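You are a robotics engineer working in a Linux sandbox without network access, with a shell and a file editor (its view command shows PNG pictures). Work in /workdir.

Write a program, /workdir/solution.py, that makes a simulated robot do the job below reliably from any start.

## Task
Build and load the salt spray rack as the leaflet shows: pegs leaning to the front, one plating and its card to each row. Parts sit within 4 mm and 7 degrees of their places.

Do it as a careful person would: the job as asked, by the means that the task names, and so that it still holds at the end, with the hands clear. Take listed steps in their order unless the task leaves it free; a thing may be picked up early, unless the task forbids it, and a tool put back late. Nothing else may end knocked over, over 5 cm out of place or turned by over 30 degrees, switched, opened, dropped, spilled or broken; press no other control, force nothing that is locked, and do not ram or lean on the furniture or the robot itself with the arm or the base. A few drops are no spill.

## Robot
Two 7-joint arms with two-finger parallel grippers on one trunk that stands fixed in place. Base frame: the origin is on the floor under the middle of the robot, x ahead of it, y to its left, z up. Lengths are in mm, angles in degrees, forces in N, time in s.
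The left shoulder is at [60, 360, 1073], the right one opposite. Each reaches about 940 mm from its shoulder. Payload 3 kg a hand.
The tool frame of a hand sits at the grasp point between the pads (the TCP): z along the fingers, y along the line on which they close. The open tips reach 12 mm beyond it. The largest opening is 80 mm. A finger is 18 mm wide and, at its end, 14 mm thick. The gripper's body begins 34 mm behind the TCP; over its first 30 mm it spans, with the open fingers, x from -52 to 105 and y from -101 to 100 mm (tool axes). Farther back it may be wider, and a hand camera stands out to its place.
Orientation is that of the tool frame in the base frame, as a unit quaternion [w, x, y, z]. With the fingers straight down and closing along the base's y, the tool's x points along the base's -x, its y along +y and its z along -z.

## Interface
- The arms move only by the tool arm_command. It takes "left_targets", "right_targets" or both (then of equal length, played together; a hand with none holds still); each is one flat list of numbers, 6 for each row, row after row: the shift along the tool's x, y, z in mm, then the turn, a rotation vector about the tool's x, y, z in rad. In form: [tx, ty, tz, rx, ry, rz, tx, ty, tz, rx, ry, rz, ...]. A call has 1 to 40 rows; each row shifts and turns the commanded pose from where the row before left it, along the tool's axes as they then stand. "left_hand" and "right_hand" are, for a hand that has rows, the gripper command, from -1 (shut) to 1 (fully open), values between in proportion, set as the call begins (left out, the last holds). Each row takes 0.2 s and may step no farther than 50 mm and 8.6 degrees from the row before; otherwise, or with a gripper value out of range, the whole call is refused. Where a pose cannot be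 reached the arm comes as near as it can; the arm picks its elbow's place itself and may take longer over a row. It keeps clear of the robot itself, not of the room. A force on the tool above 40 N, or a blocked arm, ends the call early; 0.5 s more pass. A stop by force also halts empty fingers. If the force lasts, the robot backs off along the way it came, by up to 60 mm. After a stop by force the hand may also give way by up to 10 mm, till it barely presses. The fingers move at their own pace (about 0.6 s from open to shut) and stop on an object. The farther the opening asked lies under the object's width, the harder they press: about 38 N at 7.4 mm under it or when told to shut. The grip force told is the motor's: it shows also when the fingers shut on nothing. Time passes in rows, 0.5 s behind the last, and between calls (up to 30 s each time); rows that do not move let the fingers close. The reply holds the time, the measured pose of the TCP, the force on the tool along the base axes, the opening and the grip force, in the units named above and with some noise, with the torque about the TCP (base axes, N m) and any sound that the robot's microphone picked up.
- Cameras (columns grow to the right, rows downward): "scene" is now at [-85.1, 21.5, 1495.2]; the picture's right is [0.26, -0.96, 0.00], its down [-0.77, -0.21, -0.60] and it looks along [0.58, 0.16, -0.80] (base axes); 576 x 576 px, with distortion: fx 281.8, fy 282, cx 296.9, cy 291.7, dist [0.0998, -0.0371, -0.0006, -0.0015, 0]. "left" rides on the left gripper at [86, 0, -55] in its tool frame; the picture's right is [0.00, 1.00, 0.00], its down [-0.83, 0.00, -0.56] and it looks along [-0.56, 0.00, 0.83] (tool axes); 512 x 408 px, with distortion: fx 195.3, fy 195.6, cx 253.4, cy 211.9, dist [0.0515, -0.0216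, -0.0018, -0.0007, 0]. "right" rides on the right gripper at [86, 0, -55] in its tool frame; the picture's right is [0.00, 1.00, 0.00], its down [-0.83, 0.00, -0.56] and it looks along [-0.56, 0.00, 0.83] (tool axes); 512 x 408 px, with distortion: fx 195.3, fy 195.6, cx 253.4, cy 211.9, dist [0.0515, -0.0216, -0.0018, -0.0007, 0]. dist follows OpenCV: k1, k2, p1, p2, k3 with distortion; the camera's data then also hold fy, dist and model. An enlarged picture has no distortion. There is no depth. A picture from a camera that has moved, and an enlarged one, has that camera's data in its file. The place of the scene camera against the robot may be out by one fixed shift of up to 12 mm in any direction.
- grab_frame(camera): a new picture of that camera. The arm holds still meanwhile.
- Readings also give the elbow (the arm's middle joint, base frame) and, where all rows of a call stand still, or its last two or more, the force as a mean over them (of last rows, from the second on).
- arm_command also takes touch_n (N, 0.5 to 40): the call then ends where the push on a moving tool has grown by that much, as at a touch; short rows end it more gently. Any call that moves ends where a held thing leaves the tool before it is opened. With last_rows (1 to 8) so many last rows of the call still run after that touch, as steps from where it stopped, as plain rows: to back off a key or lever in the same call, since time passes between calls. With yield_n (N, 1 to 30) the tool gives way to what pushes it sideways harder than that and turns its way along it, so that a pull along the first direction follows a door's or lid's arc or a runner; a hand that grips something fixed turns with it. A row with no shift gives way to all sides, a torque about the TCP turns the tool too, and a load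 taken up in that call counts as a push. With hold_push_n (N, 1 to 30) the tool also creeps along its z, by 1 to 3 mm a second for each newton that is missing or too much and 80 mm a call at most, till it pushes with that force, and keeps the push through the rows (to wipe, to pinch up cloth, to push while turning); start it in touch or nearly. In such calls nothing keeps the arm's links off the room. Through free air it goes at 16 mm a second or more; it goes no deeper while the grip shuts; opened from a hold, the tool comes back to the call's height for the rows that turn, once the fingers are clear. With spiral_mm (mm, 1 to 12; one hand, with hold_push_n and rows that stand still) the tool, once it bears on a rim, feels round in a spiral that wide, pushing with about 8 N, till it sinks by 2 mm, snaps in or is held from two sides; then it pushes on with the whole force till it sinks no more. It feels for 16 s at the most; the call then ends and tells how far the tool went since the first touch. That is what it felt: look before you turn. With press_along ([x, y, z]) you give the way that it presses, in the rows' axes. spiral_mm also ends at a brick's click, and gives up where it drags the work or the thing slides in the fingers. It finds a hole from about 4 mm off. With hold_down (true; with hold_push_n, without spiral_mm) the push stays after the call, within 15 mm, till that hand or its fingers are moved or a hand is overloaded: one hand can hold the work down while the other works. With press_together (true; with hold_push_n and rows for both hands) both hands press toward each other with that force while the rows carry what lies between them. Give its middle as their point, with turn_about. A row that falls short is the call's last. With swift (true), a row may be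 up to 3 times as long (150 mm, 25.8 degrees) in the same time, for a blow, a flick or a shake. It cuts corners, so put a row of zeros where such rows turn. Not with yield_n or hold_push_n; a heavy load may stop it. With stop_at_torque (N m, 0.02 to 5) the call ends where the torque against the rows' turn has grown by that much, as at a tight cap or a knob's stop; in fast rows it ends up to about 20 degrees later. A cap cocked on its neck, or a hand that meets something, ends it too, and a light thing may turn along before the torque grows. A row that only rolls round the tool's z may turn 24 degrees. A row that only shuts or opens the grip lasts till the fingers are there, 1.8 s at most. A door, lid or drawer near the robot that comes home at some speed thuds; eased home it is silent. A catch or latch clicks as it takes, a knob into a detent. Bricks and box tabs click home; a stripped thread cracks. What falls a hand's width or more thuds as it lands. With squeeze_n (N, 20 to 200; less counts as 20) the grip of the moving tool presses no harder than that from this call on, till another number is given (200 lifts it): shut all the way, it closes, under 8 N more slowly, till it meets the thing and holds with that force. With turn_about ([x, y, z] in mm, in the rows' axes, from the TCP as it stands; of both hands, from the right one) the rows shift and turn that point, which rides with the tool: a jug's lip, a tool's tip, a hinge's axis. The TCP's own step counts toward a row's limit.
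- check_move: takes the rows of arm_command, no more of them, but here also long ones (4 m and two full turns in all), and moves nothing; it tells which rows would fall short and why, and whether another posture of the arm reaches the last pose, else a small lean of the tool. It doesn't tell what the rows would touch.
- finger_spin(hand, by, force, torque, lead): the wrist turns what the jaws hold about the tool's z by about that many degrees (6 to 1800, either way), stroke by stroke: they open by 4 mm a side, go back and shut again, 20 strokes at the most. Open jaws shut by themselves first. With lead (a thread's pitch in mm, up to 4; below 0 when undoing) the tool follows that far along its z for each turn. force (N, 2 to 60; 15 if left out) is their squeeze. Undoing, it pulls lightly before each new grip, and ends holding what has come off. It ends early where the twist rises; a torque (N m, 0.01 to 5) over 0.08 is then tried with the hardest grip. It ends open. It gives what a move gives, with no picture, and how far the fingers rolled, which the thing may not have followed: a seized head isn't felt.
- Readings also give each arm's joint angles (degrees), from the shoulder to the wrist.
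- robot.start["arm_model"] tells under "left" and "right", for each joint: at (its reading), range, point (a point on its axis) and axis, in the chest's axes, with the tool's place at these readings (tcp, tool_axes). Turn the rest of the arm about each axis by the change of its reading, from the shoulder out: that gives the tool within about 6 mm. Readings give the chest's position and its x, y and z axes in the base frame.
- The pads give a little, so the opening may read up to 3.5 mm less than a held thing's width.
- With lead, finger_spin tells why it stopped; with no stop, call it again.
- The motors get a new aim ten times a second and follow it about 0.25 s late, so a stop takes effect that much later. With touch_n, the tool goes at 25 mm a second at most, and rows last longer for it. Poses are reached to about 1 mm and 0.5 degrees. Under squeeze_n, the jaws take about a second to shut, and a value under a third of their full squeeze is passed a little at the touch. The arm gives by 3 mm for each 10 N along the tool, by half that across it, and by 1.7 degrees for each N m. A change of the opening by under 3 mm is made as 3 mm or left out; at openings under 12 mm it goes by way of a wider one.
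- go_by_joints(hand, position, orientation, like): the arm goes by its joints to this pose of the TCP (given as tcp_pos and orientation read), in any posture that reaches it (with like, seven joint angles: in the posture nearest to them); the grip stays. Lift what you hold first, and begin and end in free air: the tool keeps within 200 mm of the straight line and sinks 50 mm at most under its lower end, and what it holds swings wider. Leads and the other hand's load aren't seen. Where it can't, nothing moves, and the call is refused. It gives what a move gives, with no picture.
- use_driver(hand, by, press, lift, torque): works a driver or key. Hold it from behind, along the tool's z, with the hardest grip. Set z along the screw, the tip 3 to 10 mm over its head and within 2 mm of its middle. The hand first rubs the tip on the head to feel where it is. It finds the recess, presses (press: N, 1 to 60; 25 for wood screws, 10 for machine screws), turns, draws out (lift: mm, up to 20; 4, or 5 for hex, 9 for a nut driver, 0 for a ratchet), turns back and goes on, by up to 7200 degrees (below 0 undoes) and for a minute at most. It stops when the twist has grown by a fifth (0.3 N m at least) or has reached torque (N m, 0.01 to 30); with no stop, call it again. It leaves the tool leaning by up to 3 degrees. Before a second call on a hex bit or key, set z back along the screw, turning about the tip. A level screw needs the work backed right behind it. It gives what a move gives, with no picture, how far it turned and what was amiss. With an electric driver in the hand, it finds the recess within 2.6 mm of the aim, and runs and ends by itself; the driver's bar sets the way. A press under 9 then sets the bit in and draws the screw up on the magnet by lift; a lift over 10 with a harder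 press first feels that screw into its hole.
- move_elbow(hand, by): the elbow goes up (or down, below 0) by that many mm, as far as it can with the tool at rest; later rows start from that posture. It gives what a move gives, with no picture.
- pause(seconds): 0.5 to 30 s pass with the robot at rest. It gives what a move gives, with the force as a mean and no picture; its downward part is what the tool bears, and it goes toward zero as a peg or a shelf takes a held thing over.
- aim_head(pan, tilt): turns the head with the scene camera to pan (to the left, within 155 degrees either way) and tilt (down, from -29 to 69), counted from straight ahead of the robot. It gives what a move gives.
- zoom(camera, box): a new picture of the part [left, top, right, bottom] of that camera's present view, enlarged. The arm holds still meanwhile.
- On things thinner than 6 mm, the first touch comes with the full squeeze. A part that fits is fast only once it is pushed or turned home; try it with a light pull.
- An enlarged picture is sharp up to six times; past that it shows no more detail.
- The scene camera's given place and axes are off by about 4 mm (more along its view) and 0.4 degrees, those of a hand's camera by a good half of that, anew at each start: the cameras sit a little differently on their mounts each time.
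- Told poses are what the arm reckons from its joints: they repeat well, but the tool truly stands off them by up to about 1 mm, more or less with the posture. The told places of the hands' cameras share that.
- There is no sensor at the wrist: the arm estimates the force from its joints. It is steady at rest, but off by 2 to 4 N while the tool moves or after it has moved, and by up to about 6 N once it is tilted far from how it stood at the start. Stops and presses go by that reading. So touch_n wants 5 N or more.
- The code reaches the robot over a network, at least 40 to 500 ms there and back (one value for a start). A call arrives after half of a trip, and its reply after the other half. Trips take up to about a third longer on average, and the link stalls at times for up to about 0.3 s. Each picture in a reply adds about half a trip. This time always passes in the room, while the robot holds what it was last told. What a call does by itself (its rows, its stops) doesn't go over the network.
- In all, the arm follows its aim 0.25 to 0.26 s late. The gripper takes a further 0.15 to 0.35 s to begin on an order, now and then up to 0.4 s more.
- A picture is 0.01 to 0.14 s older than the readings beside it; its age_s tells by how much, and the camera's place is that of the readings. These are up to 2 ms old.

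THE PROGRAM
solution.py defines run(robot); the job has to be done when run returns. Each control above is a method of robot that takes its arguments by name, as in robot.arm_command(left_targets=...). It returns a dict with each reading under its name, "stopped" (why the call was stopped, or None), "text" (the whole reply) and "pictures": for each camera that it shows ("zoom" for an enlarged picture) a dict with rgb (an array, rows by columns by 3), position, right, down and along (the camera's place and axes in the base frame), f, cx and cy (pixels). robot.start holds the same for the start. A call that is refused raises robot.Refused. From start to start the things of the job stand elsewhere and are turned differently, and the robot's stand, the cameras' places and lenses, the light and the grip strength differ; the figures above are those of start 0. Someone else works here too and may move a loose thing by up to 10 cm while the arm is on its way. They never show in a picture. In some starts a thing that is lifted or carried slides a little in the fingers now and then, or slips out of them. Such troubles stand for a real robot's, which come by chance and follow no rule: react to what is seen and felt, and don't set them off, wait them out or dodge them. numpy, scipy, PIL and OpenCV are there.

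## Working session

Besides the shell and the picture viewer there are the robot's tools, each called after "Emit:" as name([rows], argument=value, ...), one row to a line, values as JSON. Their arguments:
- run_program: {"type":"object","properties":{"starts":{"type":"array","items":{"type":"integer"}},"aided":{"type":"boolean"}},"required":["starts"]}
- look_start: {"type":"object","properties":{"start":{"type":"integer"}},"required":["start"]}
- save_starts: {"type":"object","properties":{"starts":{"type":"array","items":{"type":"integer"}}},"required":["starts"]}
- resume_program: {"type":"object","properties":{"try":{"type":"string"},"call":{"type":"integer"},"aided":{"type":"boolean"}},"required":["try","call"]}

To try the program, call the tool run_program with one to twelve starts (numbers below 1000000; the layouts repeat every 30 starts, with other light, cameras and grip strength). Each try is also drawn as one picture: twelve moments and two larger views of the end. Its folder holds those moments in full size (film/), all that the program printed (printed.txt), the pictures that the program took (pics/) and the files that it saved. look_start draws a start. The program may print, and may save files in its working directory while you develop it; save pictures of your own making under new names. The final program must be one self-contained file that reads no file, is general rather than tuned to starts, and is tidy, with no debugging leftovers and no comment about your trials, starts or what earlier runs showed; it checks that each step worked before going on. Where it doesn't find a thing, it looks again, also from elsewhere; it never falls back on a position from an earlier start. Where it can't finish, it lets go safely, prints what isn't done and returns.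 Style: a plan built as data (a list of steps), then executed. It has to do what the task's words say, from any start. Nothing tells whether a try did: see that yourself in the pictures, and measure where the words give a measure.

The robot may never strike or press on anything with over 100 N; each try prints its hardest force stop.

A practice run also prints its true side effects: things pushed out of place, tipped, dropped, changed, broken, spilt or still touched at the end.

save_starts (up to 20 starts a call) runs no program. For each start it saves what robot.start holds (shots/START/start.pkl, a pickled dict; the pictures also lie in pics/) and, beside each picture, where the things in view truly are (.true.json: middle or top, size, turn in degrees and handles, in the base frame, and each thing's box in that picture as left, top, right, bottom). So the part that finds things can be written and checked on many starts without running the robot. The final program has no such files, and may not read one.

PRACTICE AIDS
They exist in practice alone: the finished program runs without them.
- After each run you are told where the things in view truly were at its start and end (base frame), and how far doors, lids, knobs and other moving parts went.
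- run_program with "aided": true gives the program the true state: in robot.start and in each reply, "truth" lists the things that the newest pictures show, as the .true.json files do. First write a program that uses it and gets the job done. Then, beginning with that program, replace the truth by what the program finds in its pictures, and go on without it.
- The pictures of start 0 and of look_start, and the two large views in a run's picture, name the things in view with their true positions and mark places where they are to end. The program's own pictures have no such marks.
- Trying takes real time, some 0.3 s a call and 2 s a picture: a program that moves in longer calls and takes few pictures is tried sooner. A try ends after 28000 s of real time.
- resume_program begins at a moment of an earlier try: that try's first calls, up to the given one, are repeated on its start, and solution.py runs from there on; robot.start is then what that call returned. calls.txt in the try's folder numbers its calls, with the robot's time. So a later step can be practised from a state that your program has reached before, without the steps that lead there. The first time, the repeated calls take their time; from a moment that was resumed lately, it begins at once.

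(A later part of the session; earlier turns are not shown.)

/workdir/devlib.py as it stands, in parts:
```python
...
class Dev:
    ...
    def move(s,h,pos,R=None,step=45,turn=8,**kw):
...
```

View /workdir/pics/m.png

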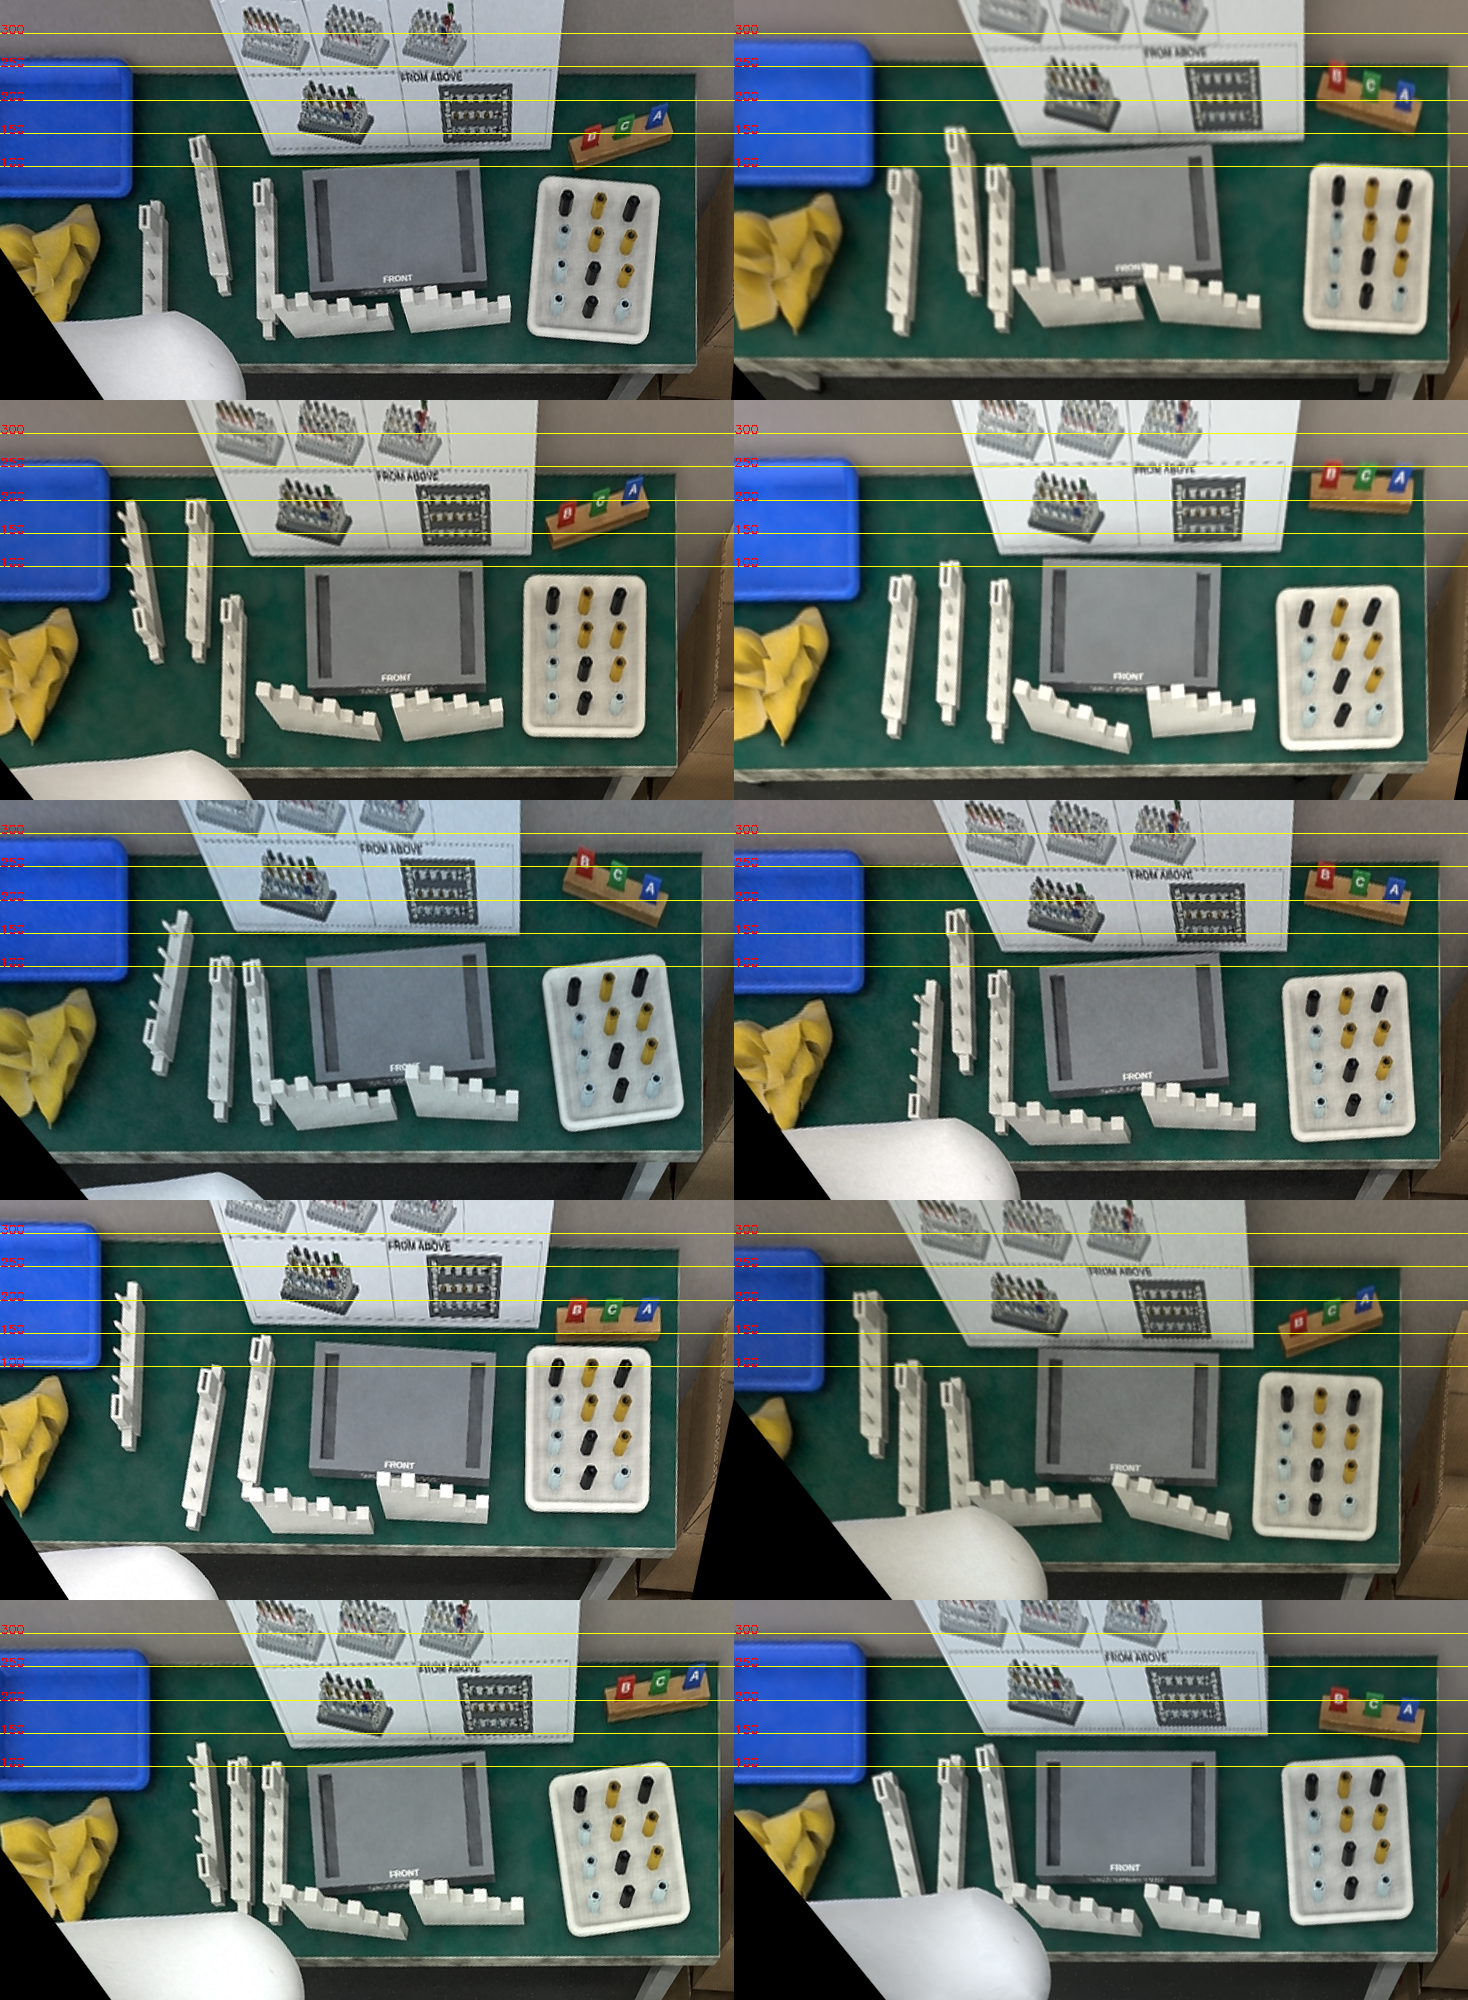

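```bash
cd /workdir && ls && cat src/10_geometry.py && cat devlib.py && cat body.py
```

```text
body.py
cam0.py
devlib.py
fg2.py
fg3.py
fitgeo.py
mont.py
pics
runs
shots
solution.py
src
start0
summ.py
wall.py
"""Builds and loads the salt spray rack: two ends, three peg bars, twelve test nuts, three lot cards."""
import itertools
from dataclasses import dataclass, field

import cv2
import numpy as np
from scipy import ndimage
from scipy.spatial import ConvexHull
from scipy.spatial.transform import Rotation


# ---------------------------------------------------------------- poses (4 x 4, mm and degrees)

def pose(x=0.0, y=0.0, z=0.0, yaw=0.0, pitch=0.0, roll=0.0):
    T = np.eye(4)
    T[:3, :3] = Rotation.from_euler("ZYX", [yaw, pitch, roll], degrees=True).as_matrix()
    T[:3, 3] = x, y, z
    return T


def twist(v):
    """The pose for a shift in mm and a rotation vector in rad."""
    T = np.eye(4)
    T[:3, :3] = Rotation.from_rotvec(v[3:]).as_matrix()
    T[:3, 3] = v[:3]
    return T


def untwist(T):
    return np.r_[T[:3, 3], Rotation.from_matrix(T[:3, :3]).as_rotvec()]


def inv(T):
    return np.linalg.inv(T)


def apply(T, points):
    return np.asarray(points, float) @ T[:3, :3].T + T[:3, 3]


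def shifted(T, by):
    """T moved along the base frame's axes."""
    return pose(*by) @ T


def heading(T):
    return np.degrees(np.arctan2(T[1, 0], T[0, 0]))


def angle_between(a, b):
    return np.degrees(np.arctan2(np.linalg.norm(np.cross(a, b)), np.dot(a, b)))


def gap(A, B):
    """Distance and angle between two poses."""
    v = untwist(inv(A) @ B)
    return np.linalg.norm(v[:3]), np.degrees(np.linalg.norm(v[3:]))


def unit(v):
    return v / np.maximum(np.linalg.norm(v, axis=-1, keepdims=True), 1e-12)


# ---------------------------------------------------------------- solids

def box(x, y, z):
    return np.array(list(itertools.product(x, y, z)), float)


def ring(radius, z, sides=20):
    a = np.arange(sides) * 2 * np.pi / sides
    return np.c_[radius * np.cos(a), radius * np.sin(a), np.full(sides, z)]


def pocket(x, y, length, width, floor, top, lead):
    """A rectangular recess with a chamfered mouth, as two cuts."""
    def section(grow, z):
        return box((x - length / 2 - grow, x + length / 2 + grow), (y - width / 2 - grow, y + width / 2 + grow), z)
    return [section(0, (floor, top)), np.r_[section(0, (top - lead,)), section(lead, (top + 0.01,))]]


class Solid:
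    """Convex pieces joined together, less convex cuts; holds sample points along all their edges."""

    def __init__(self, pieces, cuts=(), step=3.0):
        self.corners = np.vstack(pieces)
        self.low, self.high = self.corners.min(0), self.corners.max(0)
        self.centre = (self.low + self.high) / 2
        self.is_cut = np.array([False] * len(pieces) + [True] * len(cuts))
        self.planes, samples = [], []
        for corners in [*pieces, *cuts]:
            hull = ConvexHull(corners)
            self.planes.append(np.unique(hull.equations.round(6), axis=0))
            for i, neighbours in enumerate(hull.neighbors):
                for k, j in enumerate(neighbours):
                    if i < j and hull.equations[i, :3] @ hull.equations[j, :3] < 0.9999:
                        a, b = corners[np.delete(hull.simplices[i], k)]
                        length = np.linalg.norm(b - a)
                        count = max(1, round(length / step))
                        share = min(1.0, length / count / step)
                        samples += [np.r_[a + (b - a) * (n + 0.5) / count, (b - a) / length, share] for n in range(count)]
        samples = np.array(samples)
        self.points, self.tangents, self.shares = samples[:, :3], samples[:, 3:6], samples[:, 6]

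    def cast(self, origin, rays):
        """Distance (inf for a miss) and surface normal where rays from one point first meet the solid."""
        rows = np.arange(len(rays))
        enter, leave, normals = [], [], []
        for planes, cut in zip(self.planes, self.is_cut):
            slope = rays @ planes[:, :3].T
            slope[np.abs(slope) < 1e-9] = 1e-9
            t = -(planes[:, :3] @ origin + planes[:, 3]) / slope
            near, far = np.where(slope < 0, t, -np.inf), np.where(slope > 0, t, np.inf)
            enter.append(near.max(1))
            leave.append(far.min(1))
            normals.append(-planes[far.argmin(1), :3] if cut else planes[near.argmax(1), :3])
        enter, leave = np.array(enter), np.array(leave)
        hits = np.where((enter < leave) & (leave > 0), np.where(self.is_cut[:, None], leave, enter), np.inf)
        within = (hits[:, None] + 0.02 > enter) & (hits[:, None] + 0.02 < leave)
        hits[~within[:, ~self.is_cut].any(1) | within[:, self.is_cut].any(1)] = np.inf
        first = hits.argmin(0)
        return hits[first, rows], np.array(normals)[first, rows]

    def edges_seen_from(self, eye):
        """Indices of the samples on visible edges, and for each +1 or -1 on the outline (the open side), else 0."""
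        offset = self.points - eye
        distance = np.linalg.norm(offset, axis=1)
        across = np.cross(unit(offset), self.tangents)
        sides = [self.cast(eye, unit(offset + s * 0.08 * unit(across))) for s in (1, -1)]
        (t1, n1), (t2, n2) = [(np.minimum(t, 1e6), n) for t, n in sides]
        here = np.minimum(np.abs(t1 - distance), np.abs(t2 - distance)) < 1.2
        crease = ((n1 * n2).sum(1) < 0.85) | (np.abs(t1 - t2) > 2.5)
        index = np.flatnonzero(here & crease & (np.linalg.norm(across, axis=1) > 0.15))
        return index, ((t1 > 1e5).astype(int) - (t2 > 1e5))[index]
import numpy as np, json, time
from scipy.spatial.transform import Rotation as Rot
def quat_R(q): return Rot.from_quat([q[1],q[2],q[3],q[0]]).as_matrix()
def rz(a): return Rot.from_euler('z',a,degrees=True).as_matrix()
def ry(a): return Rot.from_euler('y',a,degrees=True).as_matrix()
def rx(a): return Rot.from_euler('x',a,degrees=True).as_matrix()
DOWN=np.diag([-1.,1,-1])
def tool(yaw=0,pitch=0,roll=0): return rz(yaw)@DOWN@ry(pitch)@rx(roll)
class Dev:
    def __init__(s,robot):
        s.robot=robot; s.r=robot.start; s.mount={}; s.intr={}
        for h in('left','right','scene'):
            p=robot.start['pictures'].get(h)
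            if p is None: continue
            s.intr[h]=p
        s.verbose=False
    def pose(s,h): return np.array(s.r[h+'_tcp_pos'],float),quat_R(s.r[h+'_orientation'])
    def move(s,h,pos,R=None,step=45,turn=8,**kw):
        p0,R0=s.pose(h); R=R0 if R is None else R; pos=np.array(pos,float)
        rv=Rot.from_matrix(R0.T@R).as_rotvec()
        n=int(max(1,np.ceil(np.linalg.norm(pos-p0)/step),np.ceil(np.degrees(np.linalg.norm(rv))/turn)))
        rows=[];Rc=R0
        for i in range(n):
            rows+=list(Rc.T@(pos-p0)/n)+list(rv/n); Rc=Rc@Rot.from_rotvec(rv/n).as_matrix()
        s.r=s.robot.arm_command(**{h+'_targets':[float(x) for x in rows]},**kw)
        p1,R1=s.pose(h)
        if s.verbose: print('move',h,pos.round(1),'err',(p1-pos).round(1),np.degrees(Rot.from_matrix(R.T@R1).as_rotvec()).round(2),s.r['stopped'],s.r[h+'_joint angles'],s.r['time'])
        return s.r
    def grip(s,h,w,**kw):
        s.r=s.robot.arm_command(**{h+'_targets':[0]*6,h+'_hand':w/40-1},**kw); print('grip',w,s.r[h+'_width'],s.r[h+'_gripper_force'],s.r['time'])
    def look(s,h,T,R,d,ang=34,side=0):
        dirn=ry(-ang)@np.array([0,0,1.]); 
        c=np.array(T)-R@dirn*d
        return s.move(h,c-R@np.array([86,side,-55.]),R)
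    def zoom(s,h,T,k,tag=''):
        i=s.intr[h]
        if h=='scene': c=i['position']; Rc=np.array([i['right'],i['down'],i['along']]).T
        else:
            p,R=s.pose(h); c=p+R@np.array([86,0,-55.]); Rc=R@np.array([[0,1,0],[-.826,0,-.563],[-.563,0,.826]]).T
        d=Rc.T@(np.array(T)-c); x=d[:2]/d[2]; r=x@x; x=x*(1+i['dist'][0]*r+i['dist'][1]*r*r)
        u,v=i['cx']+i['f']*x[0],i['cy']+i['f']*x[1]
        H,W=i['rgb'].shape[:2]; w,hh=W/k/2,H/k/2
        u=np.clip(u,w,W-w); v=np.clip(v,hh,H-hh)
        r=s.robot.zoom(camera=h,box=[float(u-w),float(v-hh),float(u+w),float(v+hh)])
        z=r['pictures']['zoom']
        return z
def run(robot):
    D=Dev(robot)
    np.set_printoptions(precision=2,suppress=True)
    # commanded vs measured
    h='right'; p,R=D.pose(h); cmd=p.copy()
    for d in [(0,0,0),(40,0,0),(0,0,0),(0,0,0),(1,0,0),(1,0,0),(-1,0,0),(-1,0,0),(0,40,0),(0,0,0),(0,-.5,0),(0,-.5,0),(0,0,40),(0,0,-1),(40,0,-40)]:
        D.r=robot.arm_command(right_targets=list(d)+[0,0,0]); cmd+=R@np.array(d); print(d,D.pose(h)[0]-cmd,D.r['right_orientation'],D.r['right_contact_force'],D.r['time'])
    D.move('left',[400,250,1100],tool(0,0))
    def touch(h,tag,to):
        r=D.move(h,to,touch_n=6); print(tag,r[h+'_tcp_pos'],r[h+'_contact_force'],r['stopped'])
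        p,R=D.pose(h); D.move(h,p-[60,0,0])
    D.move(h,[550,-400,1080],tool(0,0))
    D.move(h,[630,-400,1080],tool(0,-90),right_hand=-1); touch(h,'tips',[720,-400,1080])
    D.move(h,[560,-400,1080],tool(0,-20),right_hand=1); D.move(h,[630,-400,1080]); touch(h,'pitch-20',[720,-400,1080])
    D.move(h,[560,-400,1080],tool(0,-10)); D.move(h,[620,-400,1080]); touch(h,'pitch-10',[720,-400,1080])
    D.move(h,[560,-400,1080],tool(0,0)); D.move(h,[610,-400,1080]); touch(h,'pitch0',[720,-400,1080])
    D.move(h,[540,-400,1080],tool(30,-25)); D.move(h,[600,-400,1080]); touch(h,'yaw30 pitch-25',[720,-400,1080])
    D.move(h,[540,-400,1080],tool(-30,-25)); D.move(h,[600,-400,1080]); touch(h,'yaw-30 pitch-25',[720,-400,1080])
    D.move(h,[520,-400,1080],tool(90,0)); D.move(h,[570,-400,1080]); touch(h,'yaw90',[720,-400,1080])
    # photographs of the left hand
    D.move(h,[430,-120,1130],tool(90,-56))
    D.move('left',[430,200,1060],tool(0,0))
    for yaw in(0,-90,-180):
        D.move('left',[430,200,1060],tool(yaw,0),left_hand=0); print(D.r['left_tcp_pos'],D.r['left_orientation'],D.r['left_width']); D.zoom('right',[430,200,1170],1.6); D.zoom('right',[430,200,1090],5)
    D.move(h,[430,-400,1100],tool(0,0))
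    D.move('left',[440,163,1000],tool(-90,0)); D.move('left',[480,163,842]); touch('left','leaflet',[530,163,842]); D.zoom('left',[446,163,772],1.1)
```

```bash
cd /workdir && cat fitgeo.py && cat mont.py && cat shots/0/pics/*scene*.true.json | head -c 2500
```

```text
exec(open('src/10_geometry.py').read())
import json,glob
np.set_printoptions(precision=2,suppress=True,linewidth=160)
G=dict(bL=260,bW=180,bH=22,sx=105,sw=19,sl=151,sd=12,sc=1.5,
 eT=18,eL=150,e1=40,e2=60,e3=80,nw=15,nd=12,nc=1.5,np=50,
 t0=1,tL=236,tW=14,tH=12,yL=188,yW=24,yH=16,lean=15,p0=-76,pp=38,pr=4,pl=20,pc=3,pt=2.4,py=0,h0=61,h1=93.5,hW=16,hH=34,cx=77,cl=25,cw=4.8,cc=1.2,cf=18,
 nAF=17,nH=30,nb=4.25,nch=5,nk=0.8, kW=24,kT=4,kH=40)
def base(g): return Solid([box((-g['bL']/2,g['bL']/2),(-g['bW']/2,g['bW']/2),(0,g['bH']))],[c for s in(-1,1) for c in pocket(s*g['sx'],0,g['sw'],g['sl'],g['bH']-g['sd'],g['bH'],g['sc'])],4)
def end(g):
    T=(-g['eT']/2,g['eT']/2); P=[]
    for k,h in enumerate((g['e1'],g['e2'],g['e3'])):
        y=(k-1)*g['np']; lo=y-25 if k else -g['eL']/2; hi=y+25 if k<2 else g['eL']/2
        P.append(box(T,(lo,hi),(0,h-g['nd'])))
        for s,e in((-1,lo),(1,hi)):
            P.append(np.r_[box(T,(e,y+s*g['nw']/2),(0,h-g['nc'])),box(T,(e,y+s*(g['nw']/2+g['nc'])),(h,))])
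    return Solid(P,(),2.5)
def bar(g):
    t=np.tan(np.radians(g['lean'])); X=(-g['yL']/2,g['yL']/2); w=g['yW']/2
    P=[box((-g['tL']/2,g['tL']/2),(-g['tW']/2,g['tW']/2),(g['t0'],g['tH'])),np.r_[box(X,(-w,),(0,g['yH']-w*t)),box(X,(w,),(0,g['yH']+w*t))],box((g['h0'],g['h1']),(-g['hW']/2,g['hW']/2),(5,g['hH']))]
    for k in range(4):
        P.append(apply(pose(g['p0']+k*g['pp'],g['py'],g['yH'],roll=g['lean']),np.r_[ring(g['pr'],-2),ring(g['pr'],g['pl']-g['pc']),ring(g['pt'],g['pl'])]))
    return Solid(P,pocket(g['cx'],0,g['cl'],g['cw'],g['cf'],g['hH'],g['cc']),2.5)
def nut(g):
    R=g['nAF']/2/np.cos(np.pi/6);H=g['nH']
    return Solid([np.r_[ring(R,g['nk'],6),ring(R,H-g['nk'],6),ring(g['nAF']/2-.05,H,24),ring(g['nAF']/2-.05,0,24)]],[np.r_[ring(g['nb'],-1),ring(g['nb'],H+1)],np.r_[ring(g['nb'],H-g['nch']+g['nb']),ring(g['nch'],H+.01)]],1.5)
def card(g): return Solid([box((-g['kW']/2,g['kW']/2),(-g['kT']/2,g['kT']/2),(0,g['kH']))],(),1.5)
class V:
    def __init__(s,f):
        j=json.load(open(f+'.json')); s.name=f
        R=np.array([j['right'],j['down'],j['along']]).T; s.T=np.eye(4); s.T[:3,:3]=Rotation.from_matrix(R).as_matrix(); s.T[:3,3]=j['position']
        s.f=j['f']; s.c=np.array([j['cx'],j['cy']]); s.im=cv2.imread(f+'.png'); s.g=cv2.GaussianBlur(s.im.astype(np.float32),(0,0),0.8)
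    def proj(s,Pc): return s.c+s.f*Pc[:,:2]/Pc[:,2:]
def match(v,M,C,rng):
    """C: object in camera frame; returns sample idx, plane normals, weights"""
    idx,side=M.edges_seen_from(inv(C)[:3,3])
    P=apply(C,M.points[idx]); t=M.tangents[idx]@C[:3,:3].T
    u=v.proj(P); tt=unit(v.proj(P+t*0.1)-u); n=np.c_[-tt[:,1],tt[:,0]]
    H,W=v.g.shape[:2]; ok=(u[:,0]>4)&(u[:,0]<W-4)&(u[:,1]>4)&(u[:,1]<H-4)&(P[:,2]>10)
    idx,P,u,tt,n=idx[ok],P[ok],u[ok],tt[ok],n[ok]
    if len(idx)==0: return idx,np.zeros((0,3)),np.zeros(0),u,u
    r=max(2.0,rng*v.f/np.median(P[:,2])); s=np.arange(-int(r)-2,int(r)+3)
    prof=0
    for a in(-2,-1,0,1,2):
        q=(u[:,None]+s[None,:,None]*n[:,None]+a*tt[:,None]).astype(np.float32)
        prof=prof+cv2.remap(v.g,q[...,0],q[...,1],cv2.INTER_LINEAR,borderMode=cv2.BORDER_REPLICATE)/5
    g=np.linalg.norm(prof[:,2:]-prof[:,:-2],axis=2)/2; s=s[1:-1]
    pk=(g[:,1:-1]>=g[:,2:])&(g[:,1:-1]>g[:,:-2])&(g[:,1:-1]>2.5)
    sc=pk*np.sqrt(np.minimum(g[:,1:-1],30))*np.exp(-(s[1:-1]/r)**2*1.5); k=sc.argmax(1)+1; rr=np.arange(len(k))
    a,b,c=g[rr,k-1],g[rr,k],g[rr,k+1]; d=s[k]+0.5*(a-c)/np.minimum(a-2*b+c,-1e-6)
    good=sc.max(1)>0; q=u+d[:,None]*n
    ray=np.c_[(q-v.c)/v.f,np.ones(len(q))]; N=unit(np.cross(ray,np.c_[tt,np.zeros(len(q))]))
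    return idx[good],N[good],(np.minimum(b,15)/15*M.shares[idx])[good],u,q[good]
def solve(mk,names,views,T0,mount=np.zeros(6),fitmount=False,rngs=(4,3,2,1.5,1,.7,.5,.4,.4),pv=(0.4,0.1),g=G):
    """object pose, geometry, mount; views in the same group share a small pose error"""
    groups=sorted({tuple(v.T[:3,3].round(0)) for v in views}); gi=[groups.index(tuple(v.T[:3,3].round(0))) for v in views]
    nG=len(names); x=np.r_[np.zeros(6),mount,np.zeros(6*len(groups))]
    prior=np.r_[1/np.array([50,50,1,.002,.002,1]),(1/np.array([4,4,4,.01,.01,.01]) if fitmount else np.full(6,1e4)),np.tile(1/np.r_[[pv[0]]*3,[np.radians(pv[1])]*3],len(groups)),np.full(nG,1/1.0)]
    x0=np.r_[np.zeros(6),np.zeros(6) if fitmount else mount,np.zeros(6*len(groups))]
    def Cs(x): return [inv(v.T@twist(x[6:12])@twist(x[12+6*k:18+6*k]))@T0@twist(x[:6]) for v,k in zip(views,gi)]
    for rng in rngs:
        M=mk(g); C=Cs(x); ms=[match(v,M,c,rng) for v,c in zip(views,C)]
        def res(C,pts): return np.concatenate([(apply(c,pts[m[0]])*m[1]).sum(1) for c,m in zip(C,ms)])
        r=res(C,M.points); w=np.concatenate([m[2] for m in ms]); J=[]
        for k in range(len(x)):
            e=np.zeros(len(x)); e[k]=1e-4; J.append((res(Cs(x+e),M.points)-r)/1e-4)
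        for nm in names:
            if rng>1.6: J.append(0*r); continue
            g2=dict(g); g2[nm]+=1e-3; M2=mk(g2)
            from scipy.spatial import cKDTree
            dd,ii=cKDTree(np.c_[M2.points,np.abs(M2.tangents)]).query(np.c_[M.points,np.abs(M.tangents)]); p2=np.where((dd<0.01)[:,None],M2.points[ii],M.points)
            J.append((res(C,p2)-r)/1e-3)
        J=np.array(J).T; dx=np.zeros(J.shape[1])
        for it in range(6):
            ww=w/(1+((r+J@dx)/(rng*.3))**2)/0.5**2
            dx=-np.linalg.solve(J.T@(J*ww[:,None])+np.diag(prior**2),J.T@(ww*r)+prior**2*np.r_[x-x0,np.zeros(nG)])
        x+=dx[:len(x)]
        for nm,d in zip(names,dx[len(x):]): g[nm]+=d
    cov=np.sqrt(np.diag(np.linalg.inv(J.T@(J*ww[:,None])+np.diag(prior**2))))
    T=T0@twist(x[:6]); print('pose',T[:3,3],heading(T),'mount',x[6:9],np.degrees(x[9:12]),'sd',cov[6:9],'med',np.median(np.abs(r)))
    for k in range(len(groups)): print('  view',x[12+6*k:15+6*k],np.degrees(x[15+6*k:18+6*k]))
    print({nm:(round(float(g[nm]),2),round(float(c),2)) for nm,c in zip(names,cov[len(x):])})
    ims=[]
    for v,m in zip(views,ms):
        im=cv2.resize(v.im,None,fx=1.2,fy=1.2)
        for p in m[3]: cv2.circle(im,tuple(np.round(((p+.5)*1.2-.5)*16).astype(int)),14,(0,0,255),-1,cv2.LINE_AA,4)
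        ims.append(im)
    return x[6:12],ims
import sys,cv2,numpy as np
def mont(files,out,cols=3,scale=1.0):
    ims=[cv2.imread(f) if isinstance(f,str) else f for f in files]
    ims=[cv2.resize(i,None,fx=scale,fy=scale,interpolation=cv2.INTER_AREA if scale<1 else cv2.INTER_CUBIC) for i in ims]
    h=max(i.shape[0] for i in ims); w=max(i.shape[1] for i in ims)
    rows=(len(ims)+cols-1)//cols
    M=np.zeros((rows*h,cols*w,3),np.uint8)
    for k,i in enumerate(ims):
        M[k//cols*h:k//cols*h+i.shape[0],k%cols*w:k%cols*w+i.shape[1]]=i
        if isinstance(files[k],str): cv2.putText(M,files[k].split('/')[-1][:-4],(k%cols*w+3,k//cols*h+14),0,0.45,(0,255,255),1)
    cv2.imwrite(out,M)
if __name__=='__main__':
    mont(sys.argv[4:],sys.argv[1],int(sys.argv[2]),float(sys.argv[3]))
{"time_s": 0.0, "things": [{"name": "grey rack base", "centre": [446.0, 163.0, 761.0], "size": [260.0, 180.0, 22.0], "yaw": -86.0, "tilt": 0, "foot_top_z": [750.0, 772.0], "box": [250, 264, 339, 323]}, {"name": "stepped rack end", "centre": [306.0, 242.0, 790.0], "size": [18.0, 150.0, 80.0], "yaw": 5.0, "tilt": 0, "foot_top_z": [750.0, 830.0], "box": [230, 303, 284, 330]}, {"name": "stepped rack end", "centre": [316.0, 68.0, 790.0], "size": [18.0, 150.0, 80.0], "yaw": 6.0, "tilt": 0, "foot_top_z": [750.0, 830.0], "box": [290, 315, 343, 341]}, {"name": "peg bar", "centre": [406.0, 355.0, 768.0], "size": [236.0, 24.0, 36.0], "yaw": 1.0, "tilt": 0, "foot_top_z": [750.0, 786.0], "box": [220, 263, 252, 321]}, {"name": "silver test nut", "centre": [382.0, -81.0, 768.0], "size": [20.0, 17.0, 30.0], "yaw": -95.0, "tilt": 0, "foot_top_z": [753.0, 783.0], "box": [366, 319, 374, 330]}, {"name": "silver test nut", "centre": [332.0, -77.0, 768.0], "size": [20.0, 17.0, 30.0], "yaw": -95.0, "tilt": 0, "foot_top_z":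 [753.0, 783.0], "box": [362, 334, 371, 344]}, {"name": "silver test nut", "centre": [324.0, -172.0, 768.0], "size": [20.0, 17.0, 30.0], "yaw": -95.0, "tilt": 0, "foot_top_z": [753.0, 783.0], "box": [396, 344, 407, 356]}, {"name": "silver test nut", "centre": [431.0, -85.0, 768.0], "size": [20.0, 17.0, 30.0], "yaw": -95.0, "tilt": 0, "foot_top_z": [753.0, 783.0], "box": [370, 307, 378, 316]}, {"name": "blue lot card", "centre": [599.0, -219.0, 775.0], "size": [24.0, 4.0, 40.0], "yaw": -72.0, "tilt": 0, "foot_top_z": [755.0, 795.0], "box": [416, 274, 427, 281]}, {"name": "peg bar", "centre": [471.0, 436.0, 768.0], "size": [236.0, 24.0, 36.0], "yaw": 8.0, "tilt": 0, "foot_top_z": [750.0, 786.0], "box": [209, 246, 234, 299]}, {"name": "gold test nut", "centre": [423.0, -181.0, 768.0], "size": [20.0, 17.0, 30.0], "yaw": -95.0, "tilt": 0, "foot_top_z": [753.0, 783.0], "box": [401, 316, 411, 326]}, {"name": "gold test nut", "centre": [374.0, -177.0, 768.0], "size": [20.0, 17.0, 30.0], "yaw": -95.0, "tilt": 0, "foot_top_z": [753.0, 783.0], "box": [399, 330, 408, 340]}, {"name": "gold test nut", "centre": [477.0, -137.0, 768.0], "size": [20.0, 17.0, 30.0], "yaw": -95.0, "tilt": 0, "foot_top_z": [753.0, 783.0], "box": [388, 298, 397, 308]}, {"name": "gold test nut", "centre": [427.0, -133.0, 768.0], "size": [20.0, 17.0, 30.0], "yaw": -95.0, "tilt": 0, "foot_top_z": [753.0, 783.0], "box": [385, 311, 394, 321]}, {"name": "red lot card", "centre": [568.0, -124.0, 775.0], "
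```

View /workdir/start0/pics/000_scene.png

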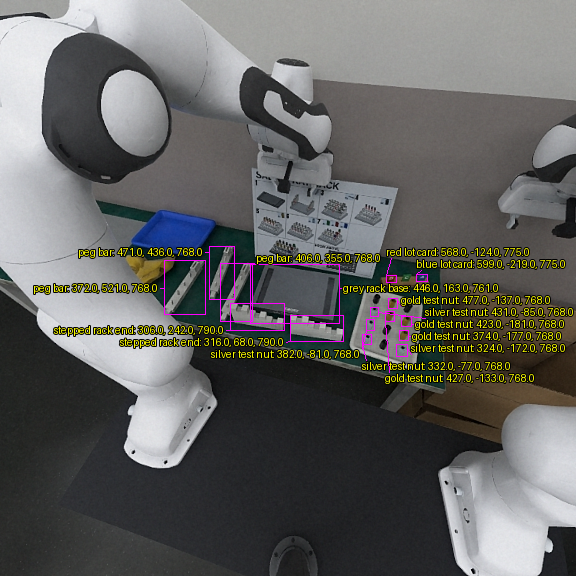

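```bash
cd /workdir && python3 - <<'E'
s=open('body.py').read()
a=s.index("    # commanded vs measured"); b=s.index("    D.move('left',[400,250,1100]")
s=s[:a]+"    h='right'\n"+s[b:]
open('body.py','w').write(s)
E
cat devlib.py body.py > solution.py; ls runs; ls runs/007_start0/pics; python3 mont.py pics/m.png 3 0.9 runs/007_start0/pics/*zoom*.png
```

```text
002_start1
004_start0
005_start0
006_start0
007_start0
007_start1
007_start2
007_start3
007_start4
007_start5
007_start6
007_start7
007_start8
007_start9
008_start0
000_left.json
000_left.png
000_right.json
000_right.png
000_scene.json
000_scene.png
004_zoom.json
004_zoom.png
005_zoom.json
005_zoom.png
006_zoom.json
006_zoom.png
007_zoom.json
007_zoom.png
008_zoom.json
008_zoom.png
```

Emit:
run_program(starts=[0])

```text
start 0: the program ran to its end; ended at 83 s after 46 calls; force stops 0; side effects: none; picture: runs/009_start0/film.png
truly, at the start (base frame, mm): grey rack base middle [446.0, 163.0, 761.0], turned -86.0 degrees; stepped rack end middle [306.0, 242.0, 790.0], turned 5.0 degrees; stepped rack end middle [316.0, 68.0, 790.0], turned 6.0 degrees; peg bar middle [406.0, 355.0, 768.0], turned 1.0 degrees; silver test nut middle [382.0, -81.0, 768.0], turned -95.0 degrees; silver test nut middle [332.0, -77.0, 768.0], turned -95.0 degrees; silver test nut middle [324.0, -172.0, 768.0], turned -95.0 degrees; silver test nut middle [431.0, -85.0, 768.0], turned -95.0 degrees; blue lot card middle [599.0, -219.0, 775.0], turned -72.0 degrees; peg bar middle [471.0, 436.0, 768.0], turned 8.0 degrees; gold test nut middle [423.0, -181.0, 768.0], turned -95.0 degrees; gold test nut middle [374.0, -177.0, 768.0], turned -95.0 degrees; gold test nut middle [477.0, -137.0, 768.0],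 turned -95.0 degrees; gold test nut middle [427.0, -133.0, 768.0], turned -95.0 degrees; red lot card middle [568.0, -124.0, 775.0], turned -72.0 degrees; peg bar middle [372.0, 521.0, 768.0], turned 0.0 degrees
truly, at the end (base frame, mm): grey rack base middle [446.0, 163.0, 761.0], turned -86.0 degrees; stepped rack end middle [306.0, 242.0, 790.0], turned 5.0 degrees; stepped rack end middle [316.0, 68.0, 790.0], turned 6.0 degrees; peg bar middle [406.0, 355.0, 768.0], turned 1.0 degrees; silver test nut middle [382.0, -81.0, 768.0], turned -95.0 degrees; silver test nut middle [332.0, -77.0, 768.0], turned -95.0 degrees; silver test nut middle [324.0, -172.0, 768.0], turned -95.0 degrees; silver test nut middle [431.0, -85.0, 768.0], turned -95.0 degrees; blue lot card middle [599.0, -219.0, 775.0], turned -72.0 degrees; peg bar middle [471.0, 436.0, 768.0], turned 8.0 degrees; gold test nut middle [423.0, -181.0, 768.0], turned -95.0 degrees; gold test nut middle [374.0, -177.0, 768.0], turned -95.0 degrees; gold test nut middle [477.0, -137.0, 768.0], turned -95.0 degrees; gold test nut middle [427.0, -133.0, 768.0], turned -95.0 degrees; red lot card middle [568.0, -124.0, 775.0], turned -72.0 degrees; peg bar middle [372.0, 521.0, 768.0], turned 0.0 degrees
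tips [686.6, -400.9, 1081.6] [-5.4, -2.0, -0.6] stopped in row 3 (right hand): the force on the tool changed by as much as was asked; the commanded pose now lies on the row's line, as far along as the tool got
pitch-20 [666.7, -399.8, 1079.8] [-2.6, -1.2, -1.9] stopped in row 1 (right hand): the force on the tool changed by as much as was asked; the commanded pose now lies on the row's line, as far along as the tool got
pitch-10 [656.7, -400.1, 1079.2] [0.1, -2.0, -2.3] stopped in row 2 (right hand): the force on the tool changed by as much as was asked; the commanded pose now lies on the row's line, as far along as the tool got
pitch0 [648.2, -400.9, 1079.6] [-1.2, 0.3, -1.8] stopped in row 2 (right hand): the force on the tool changed by as much as was asked; the commanded pose now lies on the row's line, as far along as the tool got
yaw30 pitch-25 [654.3, -400.2, 1080.5] [-0.9, -0.1, -1.4] stopped in row 2 (right hand): the force on the tool changed by as much as was asked; the commanded pose now lies on the row's line, as far along as the tool got
yaw-30 pitch-25 [654.5, -400.3, 1080.0] [0.0, -1.0, -1.4] stopped in row 2 (right hand): the force on the tool changed by as much as was asked; the commanded pose now lies on the row's line, as far along as the tool got
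yaw90 [599.8, -399.8, 1080.0] [0.6, -1.2, -0.6] stopped in row 1 (right hand): the force on the tool changed by as much as was asked; the commanded pose now lies on the row's line, as far along as the tool got
[430.5, 200.2, 1059.6] [0.0, 0.0, 1.0, 0.001] 40.0
[431.3, 199.9, 1059.6] [0.003, 0.708, 0.706, -0.002] 40.0
[429.8, 200.3, 1059.4] [0.001, 1.0, 0.001, -0.001] 40.0
leaflet [520.7, 162.9, 844.1] [-2.3, -0.1, 3.5] stopped in row 2 (left hand): the force on the tool changed by as much as was asked; the commanded pose now lies on the row's line, as far along as the tool got
```

```bash
cd /workdir && ls runs/009_start0/pics | grep png; python3 mont.py pics/m.png 3 1.0 runs/009_start0/pics/*zoom*.png
```

```text
000_left.png
000_right.png
000_scene.png
042_zoom.png
043_zoom.png
046_zoom.png
047_zoom.png
049_zoom.png
050_zoom.png
058_zoom.png
```

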